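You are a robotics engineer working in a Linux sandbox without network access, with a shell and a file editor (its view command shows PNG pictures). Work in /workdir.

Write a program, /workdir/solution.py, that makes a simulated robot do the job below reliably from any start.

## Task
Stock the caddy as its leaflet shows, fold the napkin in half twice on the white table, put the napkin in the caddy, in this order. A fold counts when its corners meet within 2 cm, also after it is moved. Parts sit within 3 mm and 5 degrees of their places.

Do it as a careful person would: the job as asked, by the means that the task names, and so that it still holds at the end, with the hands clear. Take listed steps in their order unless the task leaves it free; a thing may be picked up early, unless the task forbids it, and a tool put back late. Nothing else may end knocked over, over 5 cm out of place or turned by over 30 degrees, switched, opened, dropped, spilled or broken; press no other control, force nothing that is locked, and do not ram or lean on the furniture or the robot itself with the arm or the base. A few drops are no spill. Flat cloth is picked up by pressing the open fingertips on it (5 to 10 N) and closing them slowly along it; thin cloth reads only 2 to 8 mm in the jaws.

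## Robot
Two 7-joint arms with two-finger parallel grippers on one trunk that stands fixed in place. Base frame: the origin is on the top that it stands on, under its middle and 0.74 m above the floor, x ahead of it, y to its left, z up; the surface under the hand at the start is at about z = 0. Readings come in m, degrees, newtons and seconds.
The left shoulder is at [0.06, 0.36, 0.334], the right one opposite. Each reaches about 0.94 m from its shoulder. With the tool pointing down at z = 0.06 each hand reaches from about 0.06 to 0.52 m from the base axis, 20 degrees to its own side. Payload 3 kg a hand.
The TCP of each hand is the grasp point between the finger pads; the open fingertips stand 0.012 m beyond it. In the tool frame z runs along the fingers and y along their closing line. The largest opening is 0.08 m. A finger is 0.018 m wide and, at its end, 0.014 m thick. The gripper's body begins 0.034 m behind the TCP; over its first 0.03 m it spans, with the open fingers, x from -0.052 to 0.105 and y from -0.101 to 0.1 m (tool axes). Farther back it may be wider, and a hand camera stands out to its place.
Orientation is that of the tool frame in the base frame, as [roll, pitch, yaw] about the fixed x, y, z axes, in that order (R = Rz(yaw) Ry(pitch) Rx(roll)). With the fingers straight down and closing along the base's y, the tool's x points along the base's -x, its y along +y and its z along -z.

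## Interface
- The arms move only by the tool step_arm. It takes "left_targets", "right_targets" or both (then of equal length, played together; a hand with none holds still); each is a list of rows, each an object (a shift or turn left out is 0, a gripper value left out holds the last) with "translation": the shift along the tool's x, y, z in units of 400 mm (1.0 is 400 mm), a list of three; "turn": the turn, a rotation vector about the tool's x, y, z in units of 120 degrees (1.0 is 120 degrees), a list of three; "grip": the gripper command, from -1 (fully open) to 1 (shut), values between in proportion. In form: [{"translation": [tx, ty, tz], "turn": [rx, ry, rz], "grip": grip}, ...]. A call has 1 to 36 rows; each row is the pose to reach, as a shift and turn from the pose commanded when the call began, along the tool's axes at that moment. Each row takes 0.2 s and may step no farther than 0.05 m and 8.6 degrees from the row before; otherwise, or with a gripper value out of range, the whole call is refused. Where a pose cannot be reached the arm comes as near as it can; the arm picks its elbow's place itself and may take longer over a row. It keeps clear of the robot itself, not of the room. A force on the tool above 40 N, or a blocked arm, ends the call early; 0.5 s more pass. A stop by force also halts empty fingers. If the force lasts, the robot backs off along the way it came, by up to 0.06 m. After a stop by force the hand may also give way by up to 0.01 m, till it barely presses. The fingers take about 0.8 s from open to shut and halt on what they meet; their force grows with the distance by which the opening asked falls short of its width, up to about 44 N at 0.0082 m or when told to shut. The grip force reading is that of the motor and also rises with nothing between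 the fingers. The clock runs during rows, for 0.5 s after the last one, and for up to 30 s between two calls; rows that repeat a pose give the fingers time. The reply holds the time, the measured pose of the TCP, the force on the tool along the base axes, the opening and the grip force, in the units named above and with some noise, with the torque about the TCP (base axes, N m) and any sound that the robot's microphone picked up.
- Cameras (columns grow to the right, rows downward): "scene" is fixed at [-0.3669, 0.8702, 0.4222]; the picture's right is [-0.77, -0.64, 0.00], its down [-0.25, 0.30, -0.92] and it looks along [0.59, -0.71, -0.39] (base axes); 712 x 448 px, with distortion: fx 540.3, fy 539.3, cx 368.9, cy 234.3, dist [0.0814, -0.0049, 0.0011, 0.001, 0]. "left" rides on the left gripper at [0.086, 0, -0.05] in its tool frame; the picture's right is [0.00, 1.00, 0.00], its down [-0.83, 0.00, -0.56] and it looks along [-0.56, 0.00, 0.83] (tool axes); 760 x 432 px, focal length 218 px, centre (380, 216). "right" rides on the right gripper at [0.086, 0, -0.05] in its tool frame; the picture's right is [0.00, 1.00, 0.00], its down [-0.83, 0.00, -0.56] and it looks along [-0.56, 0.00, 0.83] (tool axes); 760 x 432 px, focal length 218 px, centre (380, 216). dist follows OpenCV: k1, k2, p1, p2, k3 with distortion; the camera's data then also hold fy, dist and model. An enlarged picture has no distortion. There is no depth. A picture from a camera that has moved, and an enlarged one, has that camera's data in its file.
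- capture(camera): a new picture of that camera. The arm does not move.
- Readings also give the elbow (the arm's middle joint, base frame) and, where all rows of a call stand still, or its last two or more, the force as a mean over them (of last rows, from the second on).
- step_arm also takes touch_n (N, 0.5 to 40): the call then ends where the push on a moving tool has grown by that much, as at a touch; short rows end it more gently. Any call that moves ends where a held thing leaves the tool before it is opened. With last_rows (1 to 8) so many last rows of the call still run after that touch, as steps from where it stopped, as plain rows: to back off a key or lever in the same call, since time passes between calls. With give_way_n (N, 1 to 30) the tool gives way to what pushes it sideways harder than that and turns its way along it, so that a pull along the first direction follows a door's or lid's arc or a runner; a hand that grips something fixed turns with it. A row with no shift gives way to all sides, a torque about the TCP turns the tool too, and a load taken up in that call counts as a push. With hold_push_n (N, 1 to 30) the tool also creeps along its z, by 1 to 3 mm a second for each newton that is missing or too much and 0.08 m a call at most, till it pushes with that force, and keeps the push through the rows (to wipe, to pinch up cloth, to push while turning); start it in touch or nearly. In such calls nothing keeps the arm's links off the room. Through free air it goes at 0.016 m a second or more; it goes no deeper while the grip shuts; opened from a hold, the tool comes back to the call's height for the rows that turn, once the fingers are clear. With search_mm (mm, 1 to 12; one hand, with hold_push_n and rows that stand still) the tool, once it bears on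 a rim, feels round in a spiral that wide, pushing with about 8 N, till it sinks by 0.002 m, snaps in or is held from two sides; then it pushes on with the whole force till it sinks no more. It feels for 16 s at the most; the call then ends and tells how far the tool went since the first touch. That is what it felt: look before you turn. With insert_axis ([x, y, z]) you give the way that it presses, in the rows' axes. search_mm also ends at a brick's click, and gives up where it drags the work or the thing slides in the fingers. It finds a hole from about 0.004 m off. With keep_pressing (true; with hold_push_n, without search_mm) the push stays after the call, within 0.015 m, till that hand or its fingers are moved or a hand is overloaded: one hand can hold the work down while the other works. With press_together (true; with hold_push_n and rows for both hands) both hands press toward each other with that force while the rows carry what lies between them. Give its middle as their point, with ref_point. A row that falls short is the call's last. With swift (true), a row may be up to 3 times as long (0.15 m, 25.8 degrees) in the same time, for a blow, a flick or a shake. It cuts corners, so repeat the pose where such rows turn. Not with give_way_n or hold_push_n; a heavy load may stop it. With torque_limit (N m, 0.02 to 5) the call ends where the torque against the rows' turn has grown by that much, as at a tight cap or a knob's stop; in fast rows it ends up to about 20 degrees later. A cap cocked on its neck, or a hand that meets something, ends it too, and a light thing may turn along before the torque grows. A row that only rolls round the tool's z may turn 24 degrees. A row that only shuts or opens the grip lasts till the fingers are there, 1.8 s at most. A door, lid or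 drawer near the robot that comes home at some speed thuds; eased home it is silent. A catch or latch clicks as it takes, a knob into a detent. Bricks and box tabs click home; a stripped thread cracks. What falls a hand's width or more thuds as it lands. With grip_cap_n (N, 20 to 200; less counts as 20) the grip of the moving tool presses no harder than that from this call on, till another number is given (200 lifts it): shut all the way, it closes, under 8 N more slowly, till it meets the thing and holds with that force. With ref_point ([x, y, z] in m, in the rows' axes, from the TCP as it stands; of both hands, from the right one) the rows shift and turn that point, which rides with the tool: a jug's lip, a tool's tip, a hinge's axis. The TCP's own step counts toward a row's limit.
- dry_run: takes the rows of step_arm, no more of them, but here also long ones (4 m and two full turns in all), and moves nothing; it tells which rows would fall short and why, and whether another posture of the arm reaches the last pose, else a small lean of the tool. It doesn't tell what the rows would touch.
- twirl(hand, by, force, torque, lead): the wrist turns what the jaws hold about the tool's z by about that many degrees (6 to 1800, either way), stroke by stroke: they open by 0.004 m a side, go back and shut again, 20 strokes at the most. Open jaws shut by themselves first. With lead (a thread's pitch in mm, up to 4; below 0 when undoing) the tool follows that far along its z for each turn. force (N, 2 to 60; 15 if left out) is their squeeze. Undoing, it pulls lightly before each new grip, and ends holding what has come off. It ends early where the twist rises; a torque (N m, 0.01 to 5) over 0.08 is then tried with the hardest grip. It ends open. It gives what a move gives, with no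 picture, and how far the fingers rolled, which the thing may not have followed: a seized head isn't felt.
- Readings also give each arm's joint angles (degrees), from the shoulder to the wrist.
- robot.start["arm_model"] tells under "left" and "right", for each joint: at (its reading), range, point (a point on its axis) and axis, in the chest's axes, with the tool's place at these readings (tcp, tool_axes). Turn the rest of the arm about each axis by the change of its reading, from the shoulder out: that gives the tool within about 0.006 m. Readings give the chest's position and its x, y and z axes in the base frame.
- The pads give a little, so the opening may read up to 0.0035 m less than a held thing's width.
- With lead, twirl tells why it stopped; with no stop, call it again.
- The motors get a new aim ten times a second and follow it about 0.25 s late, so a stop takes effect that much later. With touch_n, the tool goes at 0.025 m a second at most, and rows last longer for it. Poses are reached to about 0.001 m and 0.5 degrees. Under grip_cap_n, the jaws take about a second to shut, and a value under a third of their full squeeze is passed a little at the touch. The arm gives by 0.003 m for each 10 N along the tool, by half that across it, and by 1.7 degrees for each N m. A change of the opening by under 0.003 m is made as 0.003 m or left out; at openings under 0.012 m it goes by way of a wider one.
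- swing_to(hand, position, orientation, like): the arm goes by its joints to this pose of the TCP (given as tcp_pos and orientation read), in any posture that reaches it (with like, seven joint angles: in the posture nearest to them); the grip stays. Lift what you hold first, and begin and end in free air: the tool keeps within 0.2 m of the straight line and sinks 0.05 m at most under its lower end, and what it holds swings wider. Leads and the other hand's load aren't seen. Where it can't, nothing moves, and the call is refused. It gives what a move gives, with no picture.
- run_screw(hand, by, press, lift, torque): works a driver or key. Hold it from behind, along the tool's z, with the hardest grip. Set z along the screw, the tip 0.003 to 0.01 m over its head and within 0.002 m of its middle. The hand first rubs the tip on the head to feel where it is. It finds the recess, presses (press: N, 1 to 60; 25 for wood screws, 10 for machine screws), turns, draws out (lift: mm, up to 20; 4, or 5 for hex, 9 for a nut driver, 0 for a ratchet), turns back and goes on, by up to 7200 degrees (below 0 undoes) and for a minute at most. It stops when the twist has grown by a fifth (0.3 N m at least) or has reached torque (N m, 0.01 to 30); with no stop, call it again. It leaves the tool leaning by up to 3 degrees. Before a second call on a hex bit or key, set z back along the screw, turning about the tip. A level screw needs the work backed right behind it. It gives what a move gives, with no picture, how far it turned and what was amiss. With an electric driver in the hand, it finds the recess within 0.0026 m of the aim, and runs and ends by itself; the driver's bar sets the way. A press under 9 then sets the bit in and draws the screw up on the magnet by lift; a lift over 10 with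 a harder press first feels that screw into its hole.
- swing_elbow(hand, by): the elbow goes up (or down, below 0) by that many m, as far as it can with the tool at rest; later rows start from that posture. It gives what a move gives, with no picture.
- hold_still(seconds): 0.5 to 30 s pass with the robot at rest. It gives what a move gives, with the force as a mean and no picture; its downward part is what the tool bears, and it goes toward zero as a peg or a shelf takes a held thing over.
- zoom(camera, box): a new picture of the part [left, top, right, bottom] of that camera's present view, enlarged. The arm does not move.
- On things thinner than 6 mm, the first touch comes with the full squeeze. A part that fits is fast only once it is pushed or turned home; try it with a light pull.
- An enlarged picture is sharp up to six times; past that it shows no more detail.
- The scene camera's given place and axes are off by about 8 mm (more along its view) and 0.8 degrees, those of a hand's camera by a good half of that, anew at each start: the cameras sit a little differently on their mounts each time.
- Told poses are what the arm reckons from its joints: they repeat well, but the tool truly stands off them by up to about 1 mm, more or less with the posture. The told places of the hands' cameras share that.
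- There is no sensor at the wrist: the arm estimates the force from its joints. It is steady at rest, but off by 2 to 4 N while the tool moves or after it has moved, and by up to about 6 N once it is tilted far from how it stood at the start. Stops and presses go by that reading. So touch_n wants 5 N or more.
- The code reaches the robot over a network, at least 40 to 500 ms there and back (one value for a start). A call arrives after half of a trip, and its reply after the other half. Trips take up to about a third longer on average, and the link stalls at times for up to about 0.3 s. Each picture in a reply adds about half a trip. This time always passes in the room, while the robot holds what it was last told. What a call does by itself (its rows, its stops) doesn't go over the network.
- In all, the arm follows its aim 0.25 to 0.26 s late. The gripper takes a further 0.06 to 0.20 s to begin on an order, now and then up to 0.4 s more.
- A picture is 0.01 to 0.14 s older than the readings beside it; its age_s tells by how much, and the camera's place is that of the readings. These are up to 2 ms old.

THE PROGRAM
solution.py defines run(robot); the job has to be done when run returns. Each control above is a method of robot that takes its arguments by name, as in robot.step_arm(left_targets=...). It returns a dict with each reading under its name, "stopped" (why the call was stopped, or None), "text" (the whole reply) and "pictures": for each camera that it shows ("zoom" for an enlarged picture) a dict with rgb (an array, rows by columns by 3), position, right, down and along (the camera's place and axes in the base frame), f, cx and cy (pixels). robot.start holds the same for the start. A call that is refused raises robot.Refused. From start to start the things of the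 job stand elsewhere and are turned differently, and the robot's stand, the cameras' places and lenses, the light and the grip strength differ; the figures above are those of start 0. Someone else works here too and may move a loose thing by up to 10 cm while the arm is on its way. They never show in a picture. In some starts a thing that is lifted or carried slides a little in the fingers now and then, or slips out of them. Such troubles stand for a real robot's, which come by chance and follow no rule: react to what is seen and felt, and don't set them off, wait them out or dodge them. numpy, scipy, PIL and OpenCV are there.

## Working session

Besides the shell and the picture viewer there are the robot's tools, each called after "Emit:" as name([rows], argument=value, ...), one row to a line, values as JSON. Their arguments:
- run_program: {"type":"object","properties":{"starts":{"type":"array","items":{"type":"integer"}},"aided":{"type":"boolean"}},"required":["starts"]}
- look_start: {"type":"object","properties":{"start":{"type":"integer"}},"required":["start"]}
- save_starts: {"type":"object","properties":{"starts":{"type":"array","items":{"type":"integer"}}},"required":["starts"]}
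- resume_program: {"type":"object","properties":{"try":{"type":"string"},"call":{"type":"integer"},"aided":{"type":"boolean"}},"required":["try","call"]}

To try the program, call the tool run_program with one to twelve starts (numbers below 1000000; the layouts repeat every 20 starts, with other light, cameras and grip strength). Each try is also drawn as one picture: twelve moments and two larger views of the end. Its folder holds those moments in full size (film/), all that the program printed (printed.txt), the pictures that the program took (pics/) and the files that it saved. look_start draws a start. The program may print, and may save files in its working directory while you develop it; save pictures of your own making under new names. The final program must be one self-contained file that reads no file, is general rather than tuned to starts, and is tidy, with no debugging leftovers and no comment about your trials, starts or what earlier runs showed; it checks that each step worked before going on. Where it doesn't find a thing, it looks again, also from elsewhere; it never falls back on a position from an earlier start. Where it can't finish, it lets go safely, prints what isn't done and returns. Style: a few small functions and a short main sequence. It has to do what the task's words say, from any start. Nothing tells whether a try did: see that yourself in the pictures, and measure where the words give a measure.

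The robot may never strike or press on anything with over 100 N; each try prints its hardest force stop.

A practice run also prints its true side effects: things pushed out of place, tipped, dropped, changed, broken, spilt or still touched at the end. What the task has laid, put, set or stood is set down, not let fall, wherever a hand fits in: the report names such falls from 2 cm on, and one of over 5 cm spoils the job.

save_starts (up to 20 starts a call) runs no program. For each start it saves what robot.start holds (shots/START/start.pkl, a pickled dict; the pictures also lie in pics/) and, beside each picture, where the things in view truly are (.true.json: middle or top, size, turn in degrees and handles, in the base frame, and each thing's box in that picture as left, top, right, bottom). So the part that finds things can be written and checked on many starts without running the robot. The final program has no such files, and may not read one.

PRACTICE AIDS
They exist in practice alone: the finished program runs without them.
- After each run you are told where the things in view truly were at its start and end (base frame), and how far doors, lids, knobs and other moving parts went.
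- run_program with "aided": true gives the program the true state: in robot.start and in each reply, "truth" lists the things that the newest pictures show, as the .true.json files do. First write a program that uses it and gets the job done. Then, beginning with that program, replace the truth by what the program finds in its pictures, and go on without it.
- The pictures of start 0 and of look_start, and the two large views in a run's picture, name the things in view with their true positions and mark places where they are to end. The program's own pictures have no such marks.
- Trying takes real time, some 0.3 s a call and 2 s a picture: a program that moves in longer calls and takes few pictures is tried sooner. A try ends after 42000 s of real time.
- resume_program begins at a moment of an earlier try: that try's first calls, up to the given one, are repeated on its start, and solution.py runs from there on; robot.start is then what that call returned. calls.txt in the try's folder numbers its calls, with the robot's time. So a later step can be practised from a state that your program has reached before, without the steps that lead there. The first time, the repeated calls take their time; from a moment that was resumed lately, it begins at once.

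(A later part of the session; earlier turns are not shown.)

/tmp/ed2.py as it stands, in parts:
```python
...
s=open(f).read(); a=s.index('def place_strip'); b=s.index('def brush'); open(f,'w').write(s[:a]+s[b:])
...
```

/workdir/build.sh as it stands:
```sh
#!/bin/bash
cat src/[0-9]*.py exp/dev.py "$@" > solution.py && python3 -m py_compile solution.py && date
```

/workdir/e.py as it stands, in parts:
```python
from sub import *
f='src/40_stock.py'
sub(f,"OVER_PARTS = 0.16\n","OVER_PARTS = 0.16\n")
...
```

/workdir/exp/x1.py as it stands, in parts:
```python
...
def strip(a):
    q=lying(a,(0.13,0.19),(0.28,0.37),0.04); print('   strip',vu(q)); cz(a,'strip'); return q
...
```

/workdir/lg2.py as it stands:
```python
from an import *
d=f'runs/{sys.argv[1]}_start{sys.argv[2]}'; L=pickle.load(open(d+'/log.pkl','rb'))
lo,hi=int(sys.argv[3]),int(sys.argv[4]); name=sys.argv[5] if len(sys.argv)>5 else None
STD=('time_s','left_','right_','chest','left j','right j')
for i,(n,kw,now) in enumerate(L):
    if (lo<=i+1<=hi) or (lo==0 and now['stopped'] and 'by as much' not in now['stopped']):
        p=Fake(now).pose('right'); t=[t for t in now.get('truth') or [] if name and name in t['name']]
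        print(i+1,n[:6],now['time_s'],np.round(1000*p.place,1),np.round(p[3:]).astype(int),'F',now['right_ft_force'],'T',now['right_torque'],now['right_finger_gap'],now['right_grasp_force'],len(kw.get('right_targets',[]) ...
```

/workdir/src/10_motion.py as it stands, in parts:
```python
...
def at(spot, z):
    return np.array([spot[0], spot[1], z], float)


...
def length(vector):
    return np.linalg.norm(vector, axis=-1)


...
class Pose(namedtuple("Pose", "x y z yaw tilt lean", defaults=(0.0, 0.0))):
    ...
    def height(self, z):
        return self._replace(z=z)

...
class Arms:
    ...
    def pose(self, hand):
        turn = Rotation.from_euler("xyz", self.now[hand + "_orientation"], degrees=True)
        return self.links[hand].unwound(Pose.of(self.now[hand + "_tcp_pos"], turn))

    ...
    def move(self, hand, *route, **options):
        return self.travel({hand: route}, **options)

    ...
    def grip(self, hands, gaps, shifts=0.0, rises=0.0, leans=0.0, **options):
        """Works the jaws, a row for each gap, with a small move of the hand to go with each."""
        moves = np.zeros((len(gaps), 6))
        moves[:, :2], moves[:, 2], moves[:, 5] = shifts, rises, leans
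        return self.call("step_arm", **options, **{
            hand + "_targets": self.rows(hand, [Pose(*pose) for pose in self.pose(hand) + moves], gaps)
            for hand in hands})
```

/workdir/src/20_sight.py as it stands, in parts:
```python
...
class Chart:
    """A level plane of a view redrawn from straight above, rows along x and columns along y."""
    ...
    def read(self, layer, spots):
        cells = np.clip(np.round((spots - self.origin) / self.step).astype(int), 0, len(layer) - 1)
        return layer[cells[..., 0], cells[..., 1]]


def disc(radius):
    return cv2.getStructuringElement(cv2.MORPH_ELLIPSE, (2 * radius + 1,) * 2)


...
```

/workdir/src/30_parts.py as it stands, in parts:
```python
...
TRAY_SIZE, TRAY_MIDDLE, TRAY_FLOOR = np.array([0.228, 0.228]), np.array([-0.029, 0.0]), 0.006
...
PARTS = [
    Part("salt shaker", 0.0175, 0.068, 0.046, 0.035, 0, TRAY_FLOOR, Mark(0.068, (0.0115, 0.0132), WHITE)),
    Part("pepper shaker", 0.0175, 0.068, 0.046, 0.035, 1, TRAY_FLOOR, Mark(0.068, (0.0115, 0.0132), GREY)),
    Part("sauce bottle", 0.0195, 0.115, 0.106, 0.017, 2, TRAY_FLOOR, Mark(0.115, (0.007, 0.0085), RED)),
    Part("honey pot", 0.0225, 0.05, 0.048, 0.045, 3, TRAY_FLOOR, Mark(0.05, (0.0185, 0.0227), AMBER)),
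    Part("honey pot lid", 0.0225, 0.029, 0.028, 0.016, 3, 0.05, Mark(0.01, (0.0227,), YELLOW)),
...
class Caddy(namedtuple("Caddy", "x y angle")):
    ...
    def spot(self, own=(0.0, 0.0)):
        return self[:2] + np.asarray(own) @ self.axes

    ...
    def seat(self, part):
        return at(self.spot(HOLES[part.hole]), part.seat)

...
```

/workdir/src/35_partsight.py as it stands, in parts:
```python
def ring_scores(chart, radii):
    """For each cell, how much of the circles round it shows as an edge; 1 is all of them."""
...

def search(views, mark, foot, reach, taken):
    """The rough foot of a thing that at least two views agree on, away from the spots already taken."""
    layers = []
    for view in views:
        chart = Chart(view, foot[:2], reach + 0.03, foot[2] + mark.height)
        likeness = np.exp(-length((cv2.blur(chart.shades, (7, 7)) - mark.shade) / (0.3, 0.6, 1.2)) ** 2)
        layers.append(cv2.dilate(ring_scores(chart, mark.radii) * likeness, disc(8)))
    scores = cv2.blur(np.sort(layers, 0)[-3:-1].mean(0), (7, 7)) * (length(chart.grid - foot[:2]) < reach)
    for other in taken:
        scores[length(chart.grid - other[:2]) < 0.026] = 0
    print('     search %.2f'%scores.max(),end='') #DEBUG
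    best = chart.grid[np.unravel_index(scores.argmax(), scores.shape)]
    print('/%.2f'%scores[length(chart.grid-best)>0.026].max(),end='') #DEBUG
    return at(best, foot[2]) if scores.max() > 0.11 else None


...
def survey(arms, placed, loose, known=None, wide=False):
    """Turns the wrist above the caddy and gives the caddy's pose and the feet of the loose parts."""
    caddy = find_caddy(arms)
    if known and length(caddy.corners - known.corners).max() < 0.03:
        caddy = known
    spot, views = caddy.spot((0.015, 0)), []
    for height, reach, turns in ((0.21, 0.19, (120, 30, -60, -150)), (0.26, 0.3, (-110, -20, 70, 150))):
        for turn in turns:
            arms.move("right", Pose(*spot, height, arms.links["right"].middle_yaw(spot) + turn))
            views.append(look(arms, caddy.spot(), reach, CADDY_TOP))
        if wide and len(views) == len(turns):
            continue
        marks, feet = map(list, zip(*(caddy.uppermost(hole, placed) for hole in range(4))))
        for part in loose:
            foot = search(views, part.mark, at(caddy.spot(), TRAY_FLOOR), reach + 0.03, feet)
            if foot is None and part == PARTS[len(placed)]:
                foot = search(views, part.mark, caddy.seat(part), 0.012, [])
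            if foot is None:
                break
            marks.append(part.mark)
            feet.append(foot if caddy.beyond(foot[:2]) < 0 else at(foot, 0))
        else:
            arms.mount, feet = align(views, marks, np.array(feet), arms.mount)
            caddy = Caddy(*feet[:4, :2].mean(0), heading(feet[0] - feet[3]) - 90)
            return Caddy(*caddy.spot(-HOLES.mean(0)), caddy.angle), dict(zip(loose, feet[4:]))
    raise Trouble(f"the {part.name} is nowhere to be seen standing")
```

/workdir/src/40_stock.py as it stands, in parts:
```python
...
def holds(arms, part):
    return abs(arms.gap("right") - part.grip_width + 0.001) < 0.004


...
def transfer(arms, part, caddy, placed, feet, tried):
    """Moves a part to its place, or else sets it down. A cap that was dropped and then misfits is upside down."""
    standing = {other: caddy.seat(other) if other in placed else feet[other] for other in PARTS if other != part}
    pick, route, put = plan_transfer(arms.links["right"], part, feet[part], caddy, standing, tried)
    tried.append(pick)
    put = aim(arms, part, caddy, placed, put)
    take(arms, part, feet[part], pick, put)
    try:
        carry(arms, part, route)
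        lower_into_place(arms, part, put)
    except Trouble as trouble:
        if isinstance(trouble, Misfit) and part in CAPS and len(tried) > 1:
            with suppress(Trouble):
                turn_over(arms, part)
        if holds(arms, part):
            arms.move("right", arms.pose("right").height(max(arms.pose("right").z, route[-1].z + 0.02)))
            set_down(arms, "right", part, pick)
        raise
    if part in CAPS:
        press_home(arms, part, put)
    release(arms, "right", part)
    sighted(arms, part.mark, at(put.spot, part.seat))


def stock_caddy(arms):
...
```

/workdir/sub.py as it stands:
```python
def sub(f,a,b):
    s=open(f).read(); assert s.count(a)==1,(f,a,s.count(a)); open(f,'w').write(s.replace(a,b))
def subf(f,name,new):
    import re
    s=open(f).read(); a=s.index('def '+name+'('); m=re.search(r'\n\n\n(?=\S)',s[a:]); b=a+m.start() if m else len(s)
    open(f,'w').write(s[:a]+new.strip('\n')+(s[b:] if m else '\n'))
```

View /workdir/view/m.jpg

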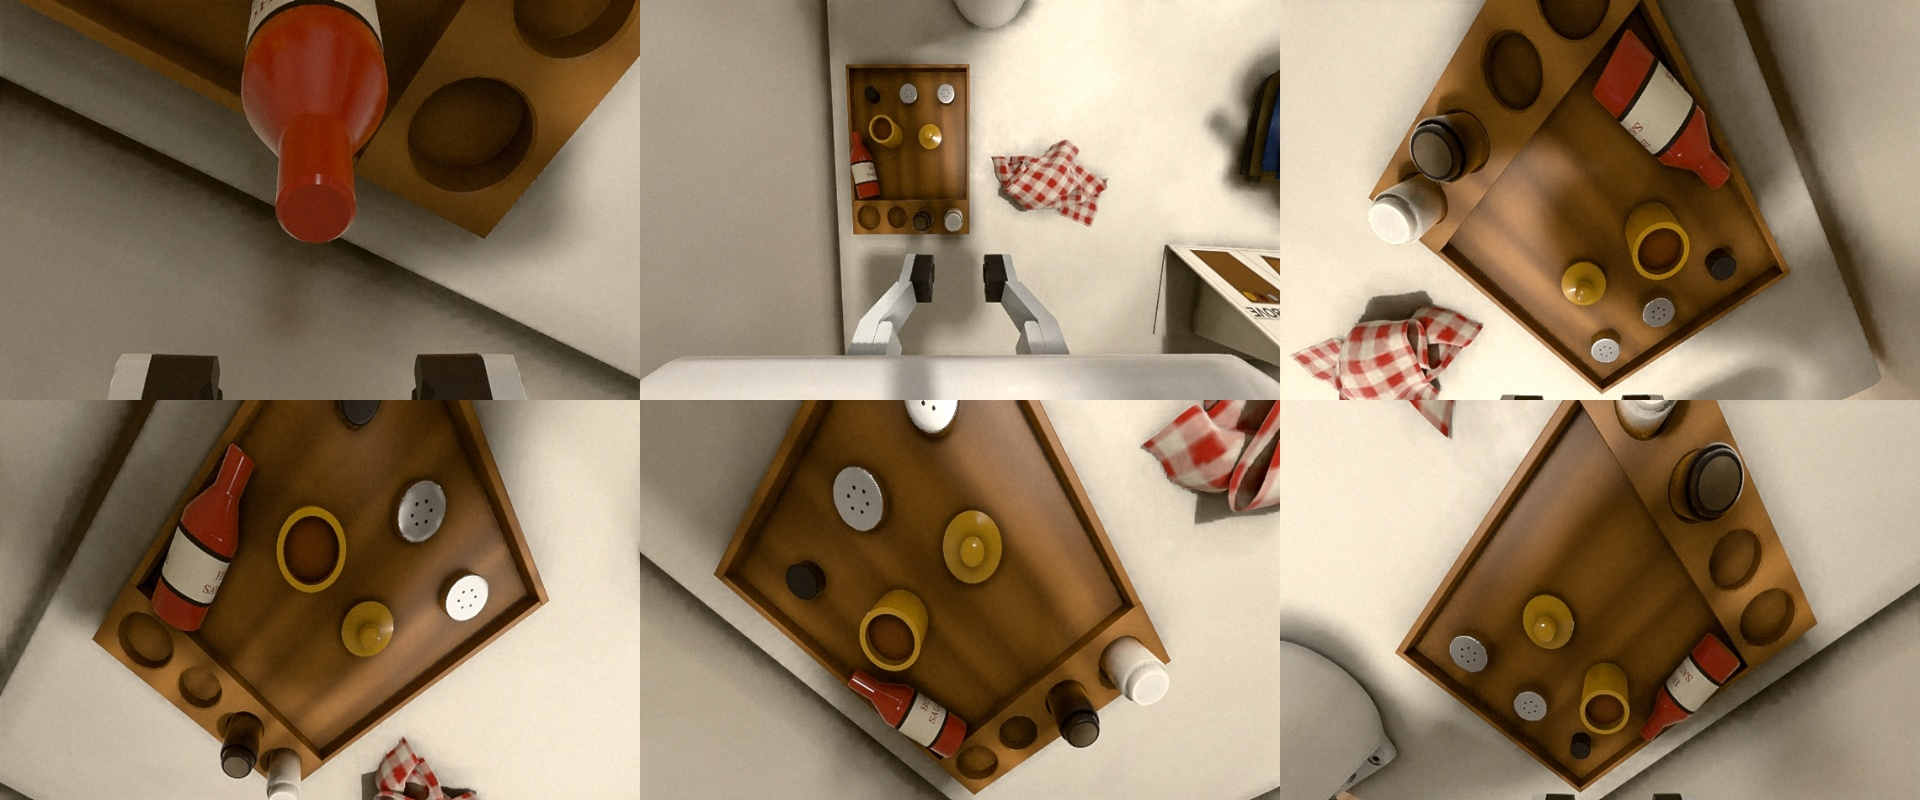

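```bash
cd /workdir && python3 - <<'EOF'
from sub import *
f='src/35_partsight.py'
subf(f,'search','''def search(views, mark, foot, reach, taken):
    """How well two views or more agree on a thing away from the spots already taken, and its rough foot."""
    layers = []
    for view in views:
        chart = Chart(view, foot[:2], reach + 0.03, foot[2] + mark.height)
        likeness = np.exp(-length((cv2.blur(chart.shades, (7, 7)) - mark.shade) / (0.3, 0.6, 1.2)) ** 2)
        layers.append(cv2.dilate(ring_scores(chart, mark.radii) * likeness, disc(8)))
    scores = cv2.blur(np.sort(layers, 0)[-3:-1].mean(0), (7, 7)) * (length(chart.grid - foot[:2]) < reach)
    for other in taken:
        scores[length(chart.grid - other[:2]) < 0.026] = 0
    print('     search %.2f'%scores.max(),end='') #DEBUG
    return scores.max(), at(chart.grid[np.unravel_index(scores.argmax(), scores.shape)], foot[2])
''')
sub(f,'''            foot = search(views, part.mark, at(caddy.spot(), TRAY_FLOOR), reach + 0.03, feet)
            if foot is None and part == PARTS[len(placed)]:
                foot = search(views, part.mark, caddy.seat(part), 0.012, [])
            if foot is None:
                break
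''','''            finds = [search(views, part.mark, at(caddy.spot(), TRAY_FLOOR), reach + 0.03, feet)]
            if known and part == loose[0]:
                finds.append(search(views, part.mark, caddy.seat(part), 0.012, []))
            score, foot = max(finds, key=lambda find: find[0])
            if score < 0.11:
                break
''')
sub('src/30_parts.py','0.115, 0.106, 0.017, 2','0.115, 0.102, 0.017, 2')
f='src/40_stock.py'
sub(f,'''        if holds(arms, part):
            arms.move("right", arms.pose("right").height(max''','''        if arms.grip(["right"], [0])["right_finger_gap"] > 0.008:
            arms.move("right", arms.pose("right").height(max''')
EOF
cat exp/s1.py exp/s2.py var.sh; python3 lg2.py 109 89 19 26 'salt'; sed -n 18,28p runs/109_start89/calls.txt
```

```text
def main(a):
    global CAP
    CAP=700
    a.swing('left',ASIDE['left'])
    caddy=stock_caddy(a); a.move('right',a.pose('right').height(0.22),gap=WIDEST); print('MOUNT',a.mount.round(5).tolist(),caddy,a.now['time_s'])
def main(a):
    global CAP,VERB
    CAP=1e9
    a.mount=np.array(MNT); part=PARTS[6]; placed,loose=PARTS[:6],PARTS[6:]; tried=[Pose(0,0,0,0)]
    for k in range(4):
        caddy,feet=survey(a,placed,loose,Caddy(0.3565,-0.5195,0.),wide=k%2==1); print(feet[part])
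        try:
            transfer(a,part,caddy,placed,feet,tried); break
        except Trouble:
            a.grip(["right"], [part.grip_width + 0.012]); a.move("right", a.pose("right").height(0.2)); VERB=False
_to=turn_over
def turn_over(a,c):
    global VERB
    _to(a,c)
#!/bin/bash
echo "$2" > exp/_var.py; ./build.sh exp/mounts.py exp/cl.py exp/$1.py exp/_var.py
19 step_a 34.3 [ 402.9 -446.4   95.9] [-30   0   0] F [0.8, 1.5, 0.7] T [-0.2, 0.15, 0.14] 0.0491 0.1 1  [([0.402, -0.447, 0.04], 0)]
20 step_a 36.8 [ 402.4 -446.5   51.7] [-30   0   0] F [-0.2, 1.3, 0.0] T [-0.08, -0.03, 0.0] 0.0491 0.1 9  [([0.402, -0.447, 0.04], 0)]
21 step_a 37.8 [ 402.4 -446.5   51.8] [-30   0   0] F [-0.6, 0.9, 0.3] T [0.0, -0.05, 0.03] 0.0347 27.1 1  [([0.403, -0.446, 0.04], 0)]
22 step_a 40.1 [ 476.5 -432.1  100.1] [-30   0   0] F [0.2, 1.3, 0.5] T [-0.11, -0.03, 0.1] 0.0269 26.9 8  [([0.474, -0.431, 0.056], 2)]
23 step_a 41.3 [ 476.8 -433.    99.7] [-30   0   0] F [0.6, 1.1, 0.1] T [-0.1, 0.08, 0.12] 0.0472 0.0 1  [([0.477, -0.433, 0.04], 0)]
24 step_a 42.5 [ 475.5 -432.   200.8] [-30   0   0] F [1.0, 1.2, 0.3] T [-0.06, 0.11, -0.04] 0.0472 0.2 3  [([0.477, -0.433, 0.04], 0)]
25 step_a 44.4 [ 460.9 -419.9  300.4] [ 0 30  0] F [0.9, 0.5, 1.1] T [-0.01, -0.06, -0.07] 0.0472 0.2 6  [([0.477, -0.433, 0.04], 0)]
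26 captur 44.4 [ 460.9 -419.9  300.4] [ 0 30  0] F [0.9, 0.5, 1.1] T [-0.01, -0.06, -0.07] 0.0472 0.2 0  [([0.477, -0.433, 0.04], 0)]
18 33.5 s step_arm
19 34.3 s step_arm
20 36.8 s step_arm
21 37.8 s step_arm
22 40.1 s step_arm
23 41.3 s step_arm
24 42.5 s step_arm
25 44.4 s step_arm
26 44.5 s capture
27 49.2 s step_arm
28 49.3 s zoom
```

```bash
cd /workdir && python3 - <<'EOF'
from sub import *
sub('src/35_partsight.py','if known and part == loose[0]:','if part == loose[0]:')
EOF
cat > exp/s3.py <<'EOF'
def main(a):
    global CAP
    CAP=a.now['time_s']+75
    stock_caddy(a)
EOF
./build.sh exp/mounts.py exp/cl.py exp/s3.py
```

```text
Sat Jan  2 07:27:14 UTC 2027
```

Emit:
resume_program(try="109_start89", call=24, aided=true)

```text
start 89: the program ran to its end; ended at 118 s after 52 calls; force stops 0; side effects: tc salt is still touched; picture: runs/110_start89/film.png
truly, at the start (base frame, m): white salt shaker middle [0.402, -0.447, 0.04], turned 90.0 degrees; black pepper shaker middle [0.402, -0.52, 0.04], turned 90.0 degrees; hot sauce bottle middle [0.402, -0.593, 0.064], turned -90.0 degrees; honey pot middle [0.328, -0.56, 0.031], turned 90.0 degrees; honey pot lid middle [0.328, -0.48, 0.021], turned 90.0 degrees; steel shaker cap middle [0.254, -0.447, 0.014], turned 90.0 degrees; steel shaker cap middle [0.254, -0.52, 0.014], turned 90.0 degrees; black sauce cap middle [0.254, -0.593, 0.015], turned 90.0 degrees; napkin middle [0.411, -0.239, 0.024], its own corners [[0.364, -0.354, 0.004], [0.411, -0.261, 0.001], [0.502, -0.132, 0.001], [0.342, -0.228, 0.006]], 22% lying open; white table top [0.365, -0.085, 0.0], turned -90.0 degrees; caddy top [0.328, -0.52, 0.006], turned -90.0 degrees; wooden table caddy middle [0.357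, -0.52, 0.011], turned -90.0 degrees; leaflet middle [0.626, 0.28, 0.133], turned -89.0 degrees
truly, at the end (base frame, m): white salt shaker middle [0.49, -0.435, 0.056], turned 93.0 degrees; black pepper shaker middle [0.402, -0.52, 0.04], turned 90.0 degrees; hot sauce bottle middle [0.402, -0.593, 0.064], turned -90.0 degrees; honey pot middle [0.328, -0.56, 0.031], turned 90.0 degrees; honey pot lid middle [0.328, -0.48, 0.021], turned 90.0 degrees; steel shaker cap middle [0.254, -0.447, 0.014], turned 90.0 degrees; steel shaker cap middle [0.254, -0.52, 0.014], turned 90.0 degrees; black sauce cap middle [0.254, -0.593, 0.015], turned 90.0 degrees; napkin middle [0.411, -0.239, 0.024], its own corners [[0.364, -0.354, 0.004], [0.411, -0.261, 0.001], [0.502, -0.132, 0.001], [0.342, -0.228, 0.006]], 22% lying open; caddy top [0.328, -0.52, 0.006], turned -90.0 degrees; wooden table caddy middle [0.357, -0.52, 0.011], turned -90.0 degrees; blue shorts middle [0.334, 0.352, 0.04], its own corners (two of the hem, then the upper outer ends) [[0.391, 0.168, 0.034], [0.407, 0.186, 0.042], [0.487, 0.3, 0.033], [0.487, 0.289, 0.042]], the middle of its top edge [0.495, 0.48, 0.048], 33% lying open; folded beige shorts middle [0.346, 0.325, 0.024], turned -89.0 degrees; folded grey shorts middle [0.338, 0.322, 0.008], turned -91.0 degrees; leaflet middle [0.626, 0.28, 0.133], turned -89.0 degrees
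```

```bash
cd /workdir && grep -v '^\.$' runs/110_start89/printed.txt | cut -c1-250 | head; python3 lg2.py 110 89 12 40 'salt'
```

```text
     search 0.22     search 0.22     search 0.33     search 0.24     search 0.43     search 0.38     search 0.41     search 0.36     search 0.37salt shaker 59.4
     sighted [0.6 0.4] 0.29/0.29
     sighted [-0.2  4.7] 0.26/0.37
     lowered [0 0] 15.7
     lowered [-1.3  0. ] 15.8
     lowered [0.7 1.1] 15.6
     lowered [ 0.7 -1.1] 15.9
     lowered [-0.6  1.1] 15.5
     lowered [-0.7 -1.1] 15.7
     lowered [1.3 0. ] 15.4
12 swing_ 69.3 [ 406.7 -498.5  190.1] [-10   0   0] F [0.5, 1.9, 0.5] T [-0.18, 0.08, 0.11] 0.0472 0.0 0  [([0.477, -0.433, 0.04], 0)]
13 step_a 70.9 [ 477.4 -432.9  126.6] [-10   0   0] F [0.0, 0.2, 0.5] T [-0.04, -0.01, 0.12] 0.0472 0.1 5  [([0.477, -0.433, 0.04], 0)]
14 zoom 70.9 [ 477.4 -432.9  126.6] [-10   0   0] F [0.0, 0.2, 0.5] T [-0.04, -0.01, 0.12] 0.0472 0.1 0  [([0.477, -0.433, 0.04], 0)]
15 step_a 72.4 [ 466.5 -434.8  129.7] [-10   0   0] F [-0.4, 0.8, 0.7] T [-0.1, -0.05, 0.03] 0.0499 0.1 3  [([0.477, -0.433, 0.04], 0)]
16 zoom 72.4 [ 466.5 -434.8  129.7] [-10   0   0] F [-0.4, 0.8, 0.7] T [-0.1, -0.05, 0.03] 0.0499 0.1 0  [([0.477, -0.433, 0.04], 0)]
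17 step_a 73.5 [ 467.9 -429.4   96.9] [-10   0   0] F [-0.4, 0.2, 0.9] T [-0.06, 0.13, 0.08] 0.0499 0.0 1  [([0.477, -0.433, 0.04], 0)]
18 step_a 74.3 [ 467.4 -431.    95.3] [-10   0   0] F [0.0, 1.9, 1.5] T [-0.08, 0.05, 0.11] 0.0499 0.1 1  [([0.477, -0.433, 0.04], 0)]
19 step_a 75.2 [ 467.4 -429.8   96.2] [-10   0   0] F [0.0, 0.9, -0.8] T [0.07, 0.13, 0.1] 0.0499 0.0 1  [([0.477, -0.433, 0.04], 0)]
20 step_a 77.6 [ 467.6 -429.8   51.7] [-10   0   0] F [0.8, 1.3, -0.4] T [-0.16, 0.05, 0.03] 0.0499 0.0 9  [([0.477, -0.433, 0.04], 0)]
21 step_a 79.3 [ 467.4 -430.2   51.7] [-10   0   0] F [-0.5, 1.5, -0.2] T [-0.12, 0.01, -0.03] 0.0343 27.1 1  [([0.477, -0.432, 0.04], 0)]
22 step_a 80.7 [ 477.5 -432.6  100.2] [-10   0   0] F [0.4, 1.2, -0.7] T [-0.17, 0.06, 0.09] 0.0343 27.0 4  [([0.487, -0.434, 0.088], 1)]
23 step_a 82.0 [ 477.9 -432.9   78.3] [-10   0   0] F [-1.3, 1.3, -0.4] T [-0.04, -0.02, 0.16] 0.0343 27.0 3  [([0.487, -0.434, 0.067], 0)]
24 step_a 82.8 [ 477.2 -431.9   77.9] [-10   0   0] F [-0.7, 1.8, -0.8] T [-0.19, -0.08, 0.11] 0.0343 26.8 1  [([0.487, -0.433, 0.066], 0)]
25 step_a 83.6 [ 477.8 -432.8   77.9] [-10   0   0] F [-0.8, 1.0, -0.4] T [-0.11, -0.01, 0.13] 0.0343 26.9 1  [([0.487, -0.434, 0.066], 0)]
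26 step_a 85.4 [ 478.4 -432.4   67.7] [-10   0   0] F [0.4, 2.4, 1.4] T [-0.07, 0.02, 0.11] 0.0343 26.8 11 6row 6 (the force on the tool changed by as muc [([0.488, -0.434, 0.056], 0)]
27 step_a 86.4 [ 476.1 -432.6   77.9] [-11   0   0] F [1.8, 0.7, -0.6] T [0.04, 0.21, 0.05] 0.0343 27.0 2  [([0.486, -0.434, 0.066], 0)]
28 step_a 88.2 [ 476.  -432.7   67.8] [-10   0   0] F [1.1, 1.7, 1.2] T [-0.17, 0.1, 0.07] 0.0343 27.2 11 6row 6 (the force on the tool changed by as muc [([0.486, -0.434, 0.056], 0)]
29 step_a 89.3 [ 478.6 -431.3   77.5] [-10   0   0] F [0.5, 0.3, -1.2] T [0.01, 0.02, -0.08] 0.0343 27.0 2  [([0.488, -0.433, 0.066], 0)]
30 step_a 91.0 [ 478.2 -431.    67.6] [-10   0   0] F [1.3, 2.6, 1.0] T [-0.29, 0.17, 0.08] 0.0343 26.8 11 5row 5 (the force on the tool changed by as muc [([0.488, -0.432, 0.056], 0)]
31 step_a 92.1 [ 478.8 -434.2   78.7] [-10   0   0] F [-0.7, 0.4, 0.5] T [0.07, 0.08, 0.07] 0.0343 26.2 2  [([0.488, -0.436, 0.067], 0)]
32 step_a 92.9 [ 478.5 -433.5   77.5] [-10   0   0] F [0.7, 1.2, -0.4] T [-0.06, 0.21, 0.11] 0.0343 26.8 1  [([0.488, -0.435, 0.066], 1)]
33 step_a 94.6 [ 478.6 -433.6   67.9] [-10   0   0] F [-0.3, 0.6, -1.0] T [-0.01, 0.03, 0.0] 0.0343 27.2 11 5row 5 (the force on the tool changed by as muc [([0.488, -0.435, 0.056], 1)]
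34 step_a 95.7 [ 477.3 -431.8   77.8] [-10   0   0] F [0.0, 0.0, -0.3] T [0.07, 0.16, 0.07] 0.0343 26.8 2  [([0.487, -0.433, 0.066], 1)]
35 step_a 96.5 [ 476.6 -430.5   78.5] [-10   0   0] F [-0.3, 0.8, -1.3] T [-0.04, -0.02, -0.01] 0.0343 26.4 1  [([0.486, -0.432, 0.067], 0)]
36 step_a 97.4 [ 476.9 -431.7   77.4] [-10   0   0] F [0.4, 1.5, -0.8] T [-0.16, 0.15, 0.0] 0.0343 27.3 1  [([0.487, -0.433, 0.066], 0)]
37 step_a 99.1 [ 476.9 -431.5   67.5] [-10   0   0] F [0.2, 1.7, 0.8] T [-0.08, 0.07, 0.1] 0.0343 27.3 11 5row 5 (the force on the tool changed by as muc [([0.487, -0.433, 0.056], 0)]
38 step_a 100.2 [ 477.  -434.2   77.7] [-10   0   0] F [-1.0, 2.6, -0.6] T [-0.19, -0.09, 0.11] 0.0343 26.6 2  [([0.487, -0.436, 0.066], 0)]
39 step_a 101.0 [ 476.9 -433.7   78.2] [-10   0   0] F [0.2, 1.4, -1.6] T [-0.06, 0.09, 0.07] 0.0343 27.5 1  [([0.487, -0.435, 0.067], 1)]
40 step_a 102.8 [ 477.4 -433.7   67.7] [-10   0   0] F [-0.5, 1.4, -0.2] T [-0.1, 0.03, 0.23] 0.0343 27.1 11 6row 6 (the force on the tool changed by as muc [([0.487, -0.435, 0.056], 1)]
```

```bash
cd /workdir && python3 - <<'EOF'
import re,glob,numpy as np
n=0
for f in sorted(glob.glob('runs/*/printed.txt')):
    if int(f[5:8])<94: continue
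    L=open(f).read().split('\n'); part=''
    for i,l in enumerate(L):
        m=re.search(r'([a-z][a-z ]+) \d+\.\d$',l)
        if m and 'search' not in m.group(1): part=m.group(1); k=0
        m=re.search(r'sighted \[(.*)\] (\d\.\d\d)/(\d\.\d\d)',l)
        if m:
            n+=1; a,b=float(m.group(2)),float(m.group(3))
            if a<0.99*b and a>=max(0.17,0.65*b) or 0.17<=a<0.22: print(f[5:16],part,k,l.strip(),'|',L[i+1].strip()[:50])
            k+=1
print(n)
EOF
```

```text
094_start42 sauce bottle 2 sighted [-0.8 -0.2] 0.29/0.38 | honey pot 81.9
094_start43 sauce bottle 2 sighted [ 0.5 -0.1] 0.29/0.37 | honey pot 84.4
094_start44 sauce bottle 2 sighted [0.6 0.3] 0.27/0.38 | honey pot 80.3
094_start45 sauce bottle 2 sighted [0.6 0.7] 0.27/0.34 | honey pot 87.2
094_start46 sauce bottle 2 sighted [-0.   0.2] 0.26/0.36 | honey pot 122.1
094_start47 sauce bottle 2 sighted [-1.2  0.3] 0.26/0.35 | honey pot 145.6
094_start48 sauce bottle 2 sighted [-1.5  0.6] 0.30/0.31 | honey pot 93.0
094_start49 sauce bottle 0 sighted [ 0.3 -0.8] 0.28/0.37 | TROUBLE a move ended early: stopped in row 4 (righ
094_start51 sauce bottle 0 sighted [-0.5  0.1] 0.26/0.30 | sighted [0.6 0.4] 0.38/0.38
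094_start51 sauce bottle 2 sighted [-0.3 -1. ] 0.27/0.40 | honey pot 79.6
094_start53 sauce bottle 2 sighted [-0.3  0.8] 0.29/0.42 | honey pot 81.6
103_start54 sauce bottle 2 sighted [-0.2 -0.2] 0.29/0.36 | honey pot 127.7
103_start55 sauce bottle 1 sighted [ 0.8 -0.5] 0.29/0.30 | lowered [0 0] -1.1
103_start55 sauce bottle 2 sighted [-0.6  0.6] 0.29/0.39 | honey pot 132.1
103_start56 sauce bottle 2 sighted [-0.2  1.2] 0.27/0.29 | honey pot 101.6
103_start57 sauce bottle 2 sighted [-0.6  0.9] 0.29/0.30 | honey pot 100.4
103_start58 sauce bottle 1 sighted [ 1.1 -0.7] 0.26/0.29 | lowered [0 0] 0.6
103_start58 sauce bottle 0 sighted [1.1 0.6] 0.26/0.34 | sighted [1.5 2.7] 0.29/0.29
103_start59 sauce bottle 1 sighted [-1.3 -0.2] 0.27/0.38 | honey pot 221.8
103_start60 sauce bottle 2 sighted [-0.2 -0.9] 0.28/0.35 | honey pot 118.3
103_start61 sauce bottle 2 sighted [-0.6  0.3] 0.30/0.34 | honey pot 182.9
103_start63 salt shaker 0 sighted [0.  0.4] 0.20/0.20 | lowered [0 0] 26.3
103_start65 sauce bottle 1 sighted [-0.2 -0.8] 0.29/0.40 | lowered [0 0] 0.1
103_start65 sauce bottle 2 sighted [-0.8  0.2] 0.28/0.37 | honey pot 92.9
104_start14 sauce bottle 2 sighted [-1.2  0.9] 0.26/0.37 | honey pot 99.5
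104_start59 sauce bottle 2 sighted [-0.3  0. ] 0.27/0.29 | honey pot 113.6
104_start61 sauce bottle 2 sighted [-0.1  0.2] 0.27/0.38 | honey pot 151.9
108_start66 sauce bottle 1 sighted [ 0.3 -0.4] 0.27/0.28 | lowered [0 0] 0.6
108_start66 sauce bottle 2 sighted [-0.3  1.2] 0.28/0.38 | honey pot 114.3
108_start67 sauce bottle 2 sighted [0. 1.] 0.28/0.33 | honey pot 103.4
108_start68 sauce bottle 2 sighted [0.5 0.3] 0.25/0.33 | honey pot 100.8
108_start69 sauce bottle 2 sighted [-0.2  0.2] 0.26/0.38 | honey pot 113.8
108_start70 sauce bottle 2 sighted [-1.3 -0. ] 0.26/0.29 | honey pot 104.5
108_start72 sauce bottle 2 sighted [-0.4 -0.1] 0.28/0.33 | honey pot 124.0
108_start73 sauce bottle 2 sighted [0.3 0.5] 0.27/0.35 | honey pot 94.7
108_start74 sauce bottle 2 sighted [-0.3 -0.1] 0.28/0.42 | honey pot 94.6
108_start76 sauce bottle 2 sighted [-0.3  0.6] 0.29/0.36 | honey pot 93.6
108_start77 sauce bottle 2 sighted [-1.3  0.6] 0.29/0.36 | honey pot 114.4
109_start79 sauce bottle 2 sighted [0.9 0.4] 0.26/0.32 | honey pot 107.0
109_start80 sauce bottle 2 sighted [-0.2 -0.2] 0.28/0.34 | honey pot 91.2
109_start82 sauce bottle 2 sighted [ 0.6 -0.3] 0.29/0.33 | honey pot 104.8
109_start86 sauce bottle 2 sighted [-1.3  0.5] 0.28/0.38 | honey pot 103.7
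109_start87 sauce bottle 1 sighted [ 0.2 -0. ] 0.29/0.31 | lowered [0 0] -0.5
109_start88 sauce bottle 2 sighted [ 0.5 -0.9] 0.26/0.28 | honey pot 100.4
109_start89 salt shaker 0 sighted [0.3 0.3] 0.24/0.31 | sighted [-3.4  2.9] 0.19/0.39
109_start89 salt shaker 1 sighted [-3.4  2.9] 0.19/0.39 | TROUBLE something is not where it should stand
109_start89 salt shaker 0 sighted [0.4 0. ] 0.23/0.28 | sighted [ 4.5 -0.3] 0.13/0.18
109_start89 salt shaker 0 sighted [0.1 0.5] 0.26/0.32 | sighted [-4.4  0.8] 0.00/0.41
109_start89 salt shaker 0 sighted [0.3 0.7] 0.26/0.28 | sighted [3.1 2.4] 0.19/0.23
109_start89 salt shaker 1 sighted [3.1 2.4] 0.19/0.23 | TROUBLE the salt shaker is not between the fingers
110_start89 salt shaker 1 sighted [-0.2  4.7] 0.26/0.37 | lowered [0 0] 15.7
1261
```

```bash
cd /workdir && python3 - <<'EOF'
import re,glob,numpy as np
for f in sorted(glob.glob('runs/*/printed.txt')):
    if int(f[5:8])<94: continue
    L=open(f).read().split('\n'); part=''
    for i,l in enumerate(L):
        m=re.search(r'([a-z][a-z ]+) \d+\.\d$',l)
        if m and 'search' not in m.group(1): part=m.group(1); k=0
        m=re.search(r'sighted \[(.*)\] (\d\.\d\d)/(\d\.\d\d)',l)
        if m:
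            a,b=float(m.group(2)),float(m.group(3)); o=np.hypot(*map(float,m.group(1).split()))
            if o>2.4 and a>=0.17 or 0.17<=a<0.66*b: print(f[5:16],part,k,l.strip(),'%.1f'%o,'|',L[i+1].strip()[:50])
            k+=1
EOF
```

```text
094_start42 salt cap 1 sighted [2.3 1.4] 0.36/0.36 2.7 | lowered [0 0] 1.2
094_start44 sauce cap 1 sighted [2.4 0.3] 0.37/0.37 2.4 | lowered [0 0] 1.8
094_start46 honey pot lid 1 sighted [ 2.7 -2. ] 0.51/0.51 3.4 | lowered [0 0] 0.1
094_start46 sauce cap 1 sighted [ 2.5 -0.7] 0.33/0.33 2.6 | lowered [0 0] 0.8
103_start55 honey pot lid 0 sighted [ 2.4 -0.9] 0.63/0.63 2.6 | sighted [-0.2  0.7] 0.66/0.66
103_start55 sauce cap 0 sighted [ 2.5 -0.8] 0.37/0.37 2.6 | sighted [ 0.2 -0.8] 0.65/0.65
103_start56 pepper cap 0 sighted [1.8 1.7] 0.52/0.52 2.5 | sighted [0.5 0.3] 0.74/0.74
103_start58 sauce bottle 2 sighted [-0.3  0.3] 0.28/0.45 0.4 | TROUBLE something is not where it should stand
103_start58 sauce bottle 1 sighted [1.5 2.7] 0.29/0.29 3.1 | lowered [0 0] 0.1
103_start58 sauce cap 0 sighted [2.8 0.3] 0.38/0.38 2.8 | sighted [ 0.1 -0.4] 0.71/0.71
103_start61 honey pot 0 sighted [ 2.4 -0.4] 0.26/0.26 2.4 | sighted [ 0.5 -0.3] 0.45/0.45
103_start61 honey pot lid 0 sighted [ 2.9 -0.4] 0.49/0.49 2.9 | sighted [0.1 1. ] 0.50/0.50
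103_start61 sauce cap 0 sighted [ 2.6 -0.9] 0.37/0.37 2.8 | sighted [ 0.5 -1.3] 0.68/0.68
103_start64 honey pot lid 0 sighted [ 3.1 -0.3] 0.61/0.61 3.1 | sighted [0.5 0.6] 0.64/0.64
103_start65 salt cap 0 sighted [ 1.8 -1.6] 0.41/0.41 2.4 | sighted [ 1.1 -1.2] 0.70/0.70
104_start63 sauce cap 0 sighted [2.8 0.1] 0.33/0.33 2.8 | sighted [-0.4 -0.3] 0.72/0.72
106_start62  6 sighted [1.4 2.6] 0.60/0.60 3.0 | sighted [0.7 0.1] 0.42/0.42
107_start62  11 sighted [ 1.8 -2.9] 0.48/0.48 3.4 | lowered [0 0] 10.0
108_start67 pepper cap 0 sighted [2.4 0.5] 0.49/0.49 2.5 | sighted [0.8 0.4] 0.71/0.71
108_start67 sauce cap 0 sighted [2.8 0.4] 0.37/0.37 2.8 | sighted [ 0.4 -0.1] 0.66/0.66
108_start68 honey pot lid 0 sighted [3.  0.4] 0.64/0.64 3.0 | sighted [0.  0.3] 0.67/0.67
108_start70 salt cap 1 sighted [2.7 1. ] 0.72/0.72 2.9 | lowered [0 0] 1.1
108_start70 sauce cap 2 sighted [-4.5  1.6] 0.54/0.54 4.8 | MOUNT [-0.00124, -0.00333, 0.01144, 0.00019, -0.00
108_start71 salt cap 0 sighted [2.1 1.3] 0.42/0.42 2.5 | sighted [1.2 0.7] 0.72/0.72
108_start72 pepper cap 0 sighted [2.4 0.7] 0.49/0.49 2.5 | sighted [0.4 0.4] 0.73/0.73
108_start75 salt cap 0 sighted [1.4 2.4] 0.38/0.38 2.8 | sighted [ 0.7 -0.4] 0.72/0.72
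108_start75 pepper cap 0 sighted [0.9 2.3] 0.51/0.51 2.5 | sighted [0.3 0.4] 0.73/0.73
109_start79 pepper cap 0 sighted [2.1 1.6] 0.51/0.51 2.6 | sighted [0.4 0.1] 0.73/0.73
109_start80 salt cap 1 sighted [ 2.  -1.6] 0.68/0.68 2.6 | lowered [0 0] 1.5
109_start80 sauce cap 0 sighted [ 2.1 -1.5] 0.32/0.32 2.6 | sighted [-0.1 -0.1] 0.58/0.58
109_start81 honey pot lid 0 sighted [3.1 0.6] 0.59/0.59 3.2 | sighted [0.1 0.6] 0.69/0.69
109_start81 sauce cap 0 sighted [2.9 0.6] 0.37/0.37 3.0 | sighted [ 0.7 -1.1] 0.64/0.64
109_start82 honey pot lid 0 sighted [ 2.5 -0.1] 0.64/0.64 2.5 | sighted [0.3 0.7] 0.65/0.65
109_start82 sauce cap 0 sighted [ 2.6 -0.6] 0.34/0.34 2.7 | sighted [ 0.8 -0.4] 0.66/0.66
109_start83 pepper cap 0 sighted [1.6 2. ] 0.50/0.50 2.6 | sighted [0.6 0.3] 0.75/0.75
109_start84 pepper cap 0 sighted [2.3 0.9] 0.53/0.53 2.5 | sighted [0.8 0.4] 0.72/0.72
109_start88 salt cap 0 sighted [2.5 1.7] 0.40/0.40 3.0 | sighted [ 1.3 -1.2] 0.69/0.69
109_start88 pepper cap 0 sighted [2.  1.9] 0.52/0.52 2.8 | sighted [0.9 0.5] 0.77/0.77
109_start89 salt shaker 1 sighted [-3.4  2.9] 0.19/0.39 4.5 | TROUBLE something is not where it should stand
109_start89 salt shaker 1 sighted [3.1 2.4] 0.19/0.23 3.9 | TROUBLE the salt shaker is not between the fingers
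110_start89 salt shaker 1 sighted [-0.2  4.7] 0.26/0.37 4.7 | lowered [0 0] 15.7
```

```bash
cd /workdir && python3 - <<'EOF'
import pickle,glob,numpy as np
for d in sorted(glob.glob('runs/10[89]_*')):
    L=pickle.load(open(d+'/log.pkl','rb')); last={}
    for n,kw,now in L:
        for t in now.get('truth') or []:
            if 'centre' in t and t['name'] not in('napkin','leaflet') and 'shorts' not in t['name']: last[t['name']+(str(round(t['centre'][1]/0.0576)) if 'steel' in t['name'] and t['centre'][0]>0.45 else '')]=t
    print(d[5:],' '.join('%s(%.0f,%.0f,%.0f|%d)'%(k.split()[-1][:3],*(1000*np.array(t['centre'])),t['tilt']) for k,t in last.items() if t['centre'][0]>0.45 and k!='steel shaker cap' or 'caddy' in k))
EOF
```

```text
108_start66 sha(478,-433,40|0) sha(478,-490,40|0) bot(478,-549,64|0) pot(478,-607,31|0) lid(478,-607,65|0) cap(478,-549,115|0) cad(358,-520,11|0) cap(478,-433,72|0) cap(478,-490,72|0)
108_start67 sha(479,-432,40|0) sha(478,-491,40|0) bot(478,-549,64|0) pot(478,-606,31|0) lid(479,-606,65|0) cap(478,-549,115|0) cad(358,-520,11|0) cap(479,-432,72|0) cap(479,-431,92|0) cap(478,-491,72|0)
108_start68 sha(478,-433,40|0) sha(478,-491,40|0) bot(478,-549,64|0) pot(479,-607,31|0) lid(479,-607,65|0) cap(478,-549,115|0) cad(358,-520,11|0) cap(478,-433,72|0) cap(478,-491,72|0)
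108_start69 sha(479,-432,40|0) sha(479,-491,40|0) bot(477,-549,64|0) pot(479,-607,31|0) lid(480,-607,65|0) cap(477,-549,115|0) cad(358,-520,11|0) cap(479,-432,72|0) cap(478,-431,92|0) cap(479,-491,72|0)
108_start70 sha(478,-431,40|0) sha(478,-489,40|0) bot(478,-547,64|0) pot(477,-606,31|0) lid(477,-607,65|0) cap(478,-547,115|0) cad(358,-519,11|0) cap(478,-431,72|0) cap(478,-489,72|0)
108_start71 sha(478,-431,40|0) sha(477,-489,40|0) bot(478,-547,64|0) pot(478,-605,31|0) lid(479,-606,65|0) cap(478,-547,115|0) cad(358,-519,11|0) cap(478,-431,72|0) cap(475,-490,113|0) cap(477,-489,72|0)
108_start72 sha(478,-432,40|0) sha(478,-490,40|0) bot(477,-549,64|0) pot(478,-606,31|0) lid(478,-606,65|0) cap(477,-549,115|0) cad(357,-520,11|0) cap(478,-432,72|0) cap(478,-490,72|0)
108_start73 sha(477,-432,40|0) sha(478,-491,40|0) bot(478,-548,64|0) pot(477,-606,31|0) lid(478,-606,65|0) cap(478,-548,115|0) cad(358,-520,11|0) cap(477,-431,94|0) cap(477,-432,72|0) cap(478,-491,72|0)
108_start74 sha(478,-433,40|0) sha(478,-490,40|0) bot(478,-549,64|0) pot(477,-607,31|0) lid(477,-607,65|0) cap(478,-549,115|0) cad(357,-520,11|0) cap(478,-433,72|0) cap(478,-490,72|0)
108_start75 sha(478,-432,40|0) sha(478,-490,40|0) bot(477,-549,64|0) pot(478,-606,31|0) lid(478,-606,65|0) cap(477,-549,115|0) cad(358,-520,11|0) cap(478,-432,72|0) cap(478,-431,72|0) cap(478,-490,72|0)
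108_start76 sha(478,-433,40|0) sha(478,-491,40|0) bot(477,-549,64|0) pot(478,-607,31|0) lid(479,-607,65|0) cap(477,-549,115|0) cad(357,-520,11|0) cap(478,-433,72|0) cap(478,-431,92|0) cap(478,-491,72|0)
108_start77 sha(478,-434,40|0) sha(479,-491,40|0) bot(478,-549,64|0) pot(478,-607,31|0) lid(478,-608,65|0) cap(478,-549,115|0) cad(358,-520,11|0) cap(478,-434,72|0) cap(479,-491,72|0)
109_start78 sha(476,-431,40|0) sha(478,-489,40|0) cad(357,-519,11|0)
109_start79 sha(478,-434,40|0) sha(479,-490,40|0) bot(478,-549,64|0) pot(478,-606,31|0) lid(478,-606,65|0) cap(478,-549,115|0) cad(358,-520,11|0) cap(478,-434,72|0) cap(479,-490,72|0)
109_start80 sha(478,-432,40|0) sha(478,-491,40|0) bot(478,-548,64|0) pot(478,-606,31|0) lid(478,-606,65|0) cap(478,-548,115|0) cad(358,-520,11|0) cap(478,-432,72|0) cap(478,-491,72|0)
109_start81 sha(478,-433,40|0) sha(478,-491,40|0) bot(479,-549,64|0) pot(479,-606,31|0) lid(479,-607,65|0) cap(479,-549,115|0) cad(358,-520,11|0) cap(478,-433,72|0) cap(478,-491,72|0)
109_start82 sha(479,-433,40|0) sha(479,-492,40|0) bot(479,-550,64|0) pot(479,-607,31|0) lid(480,-606,65|0) cap(479,-550,115|0) cad(358,-520,11|0) cap(479,-433,72|0) cap(476,-431,91|0) cap(479,-492,72|0)
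109_start83 sha(478,-433,40|0) sha(478,-490,40|0) bot(477,-549,64|0) pot(477,-606,31|0) lid(477,-606,65|0) cap(477,-549,115|0) cad(357,-520,11|0) cap(478,-433,72|0) cap(478,-490,72|0)
109_start84 sha(477,-433,40|0) sha(478,-491,40|0) bot(478,-549,64|0) pot(478,-606,31|0) lid(479,-607,65|0) cap(478,-549,115|0) cad(357,-520,11|0) cap(477,-433,72|0) cap(475,-431,91|0) cap(478,-491,72|0)
109_start85 sha(477,-433,40|0) sha(479,-491,40|0) bot(478,-549,64|0) pot(478,-607,31|0) lid(478,-608,65|0) cap(478,-549,115|0) cad(358,-520,11|0) cap(477,-433,72|0) cap(479,-491,72|0)
109_start86 sha(478,-433,40|0) sha(478,-490,40|0) bot(477,-549,64|0) pot(477,-607,31|0) lid(476,-607,65|0) cap(477,-549,115|0) cad(357,-520,11|0) cap(478,-433,72|0) cap(478,-490,72|0)
109_start87 sha(478,-432,40|0) sha(478,-490,40|0) bot(478,-548,64|0) pot(478,-607,31|0) lid(477,-607,65|0) cap(478,-548,115|0) cad(357,-520,11|0) cap(478,-432,72|0) cap(478,-490,72|0)
109_start88 sha(478,-432,40|0) sha(478,-490,40|0) bot(478,-549,64|0) pot(477,-606,31|0) lid(477,-606,65|0) cap(478,-549,115|0) cad(357,-520,11|0) cap(478,-432,72|0) cap(478,-431,73|0) cap(478,-490,72|0)
109_start89 sha(477,-433,40|0) cad(357,-520,11|0)
```

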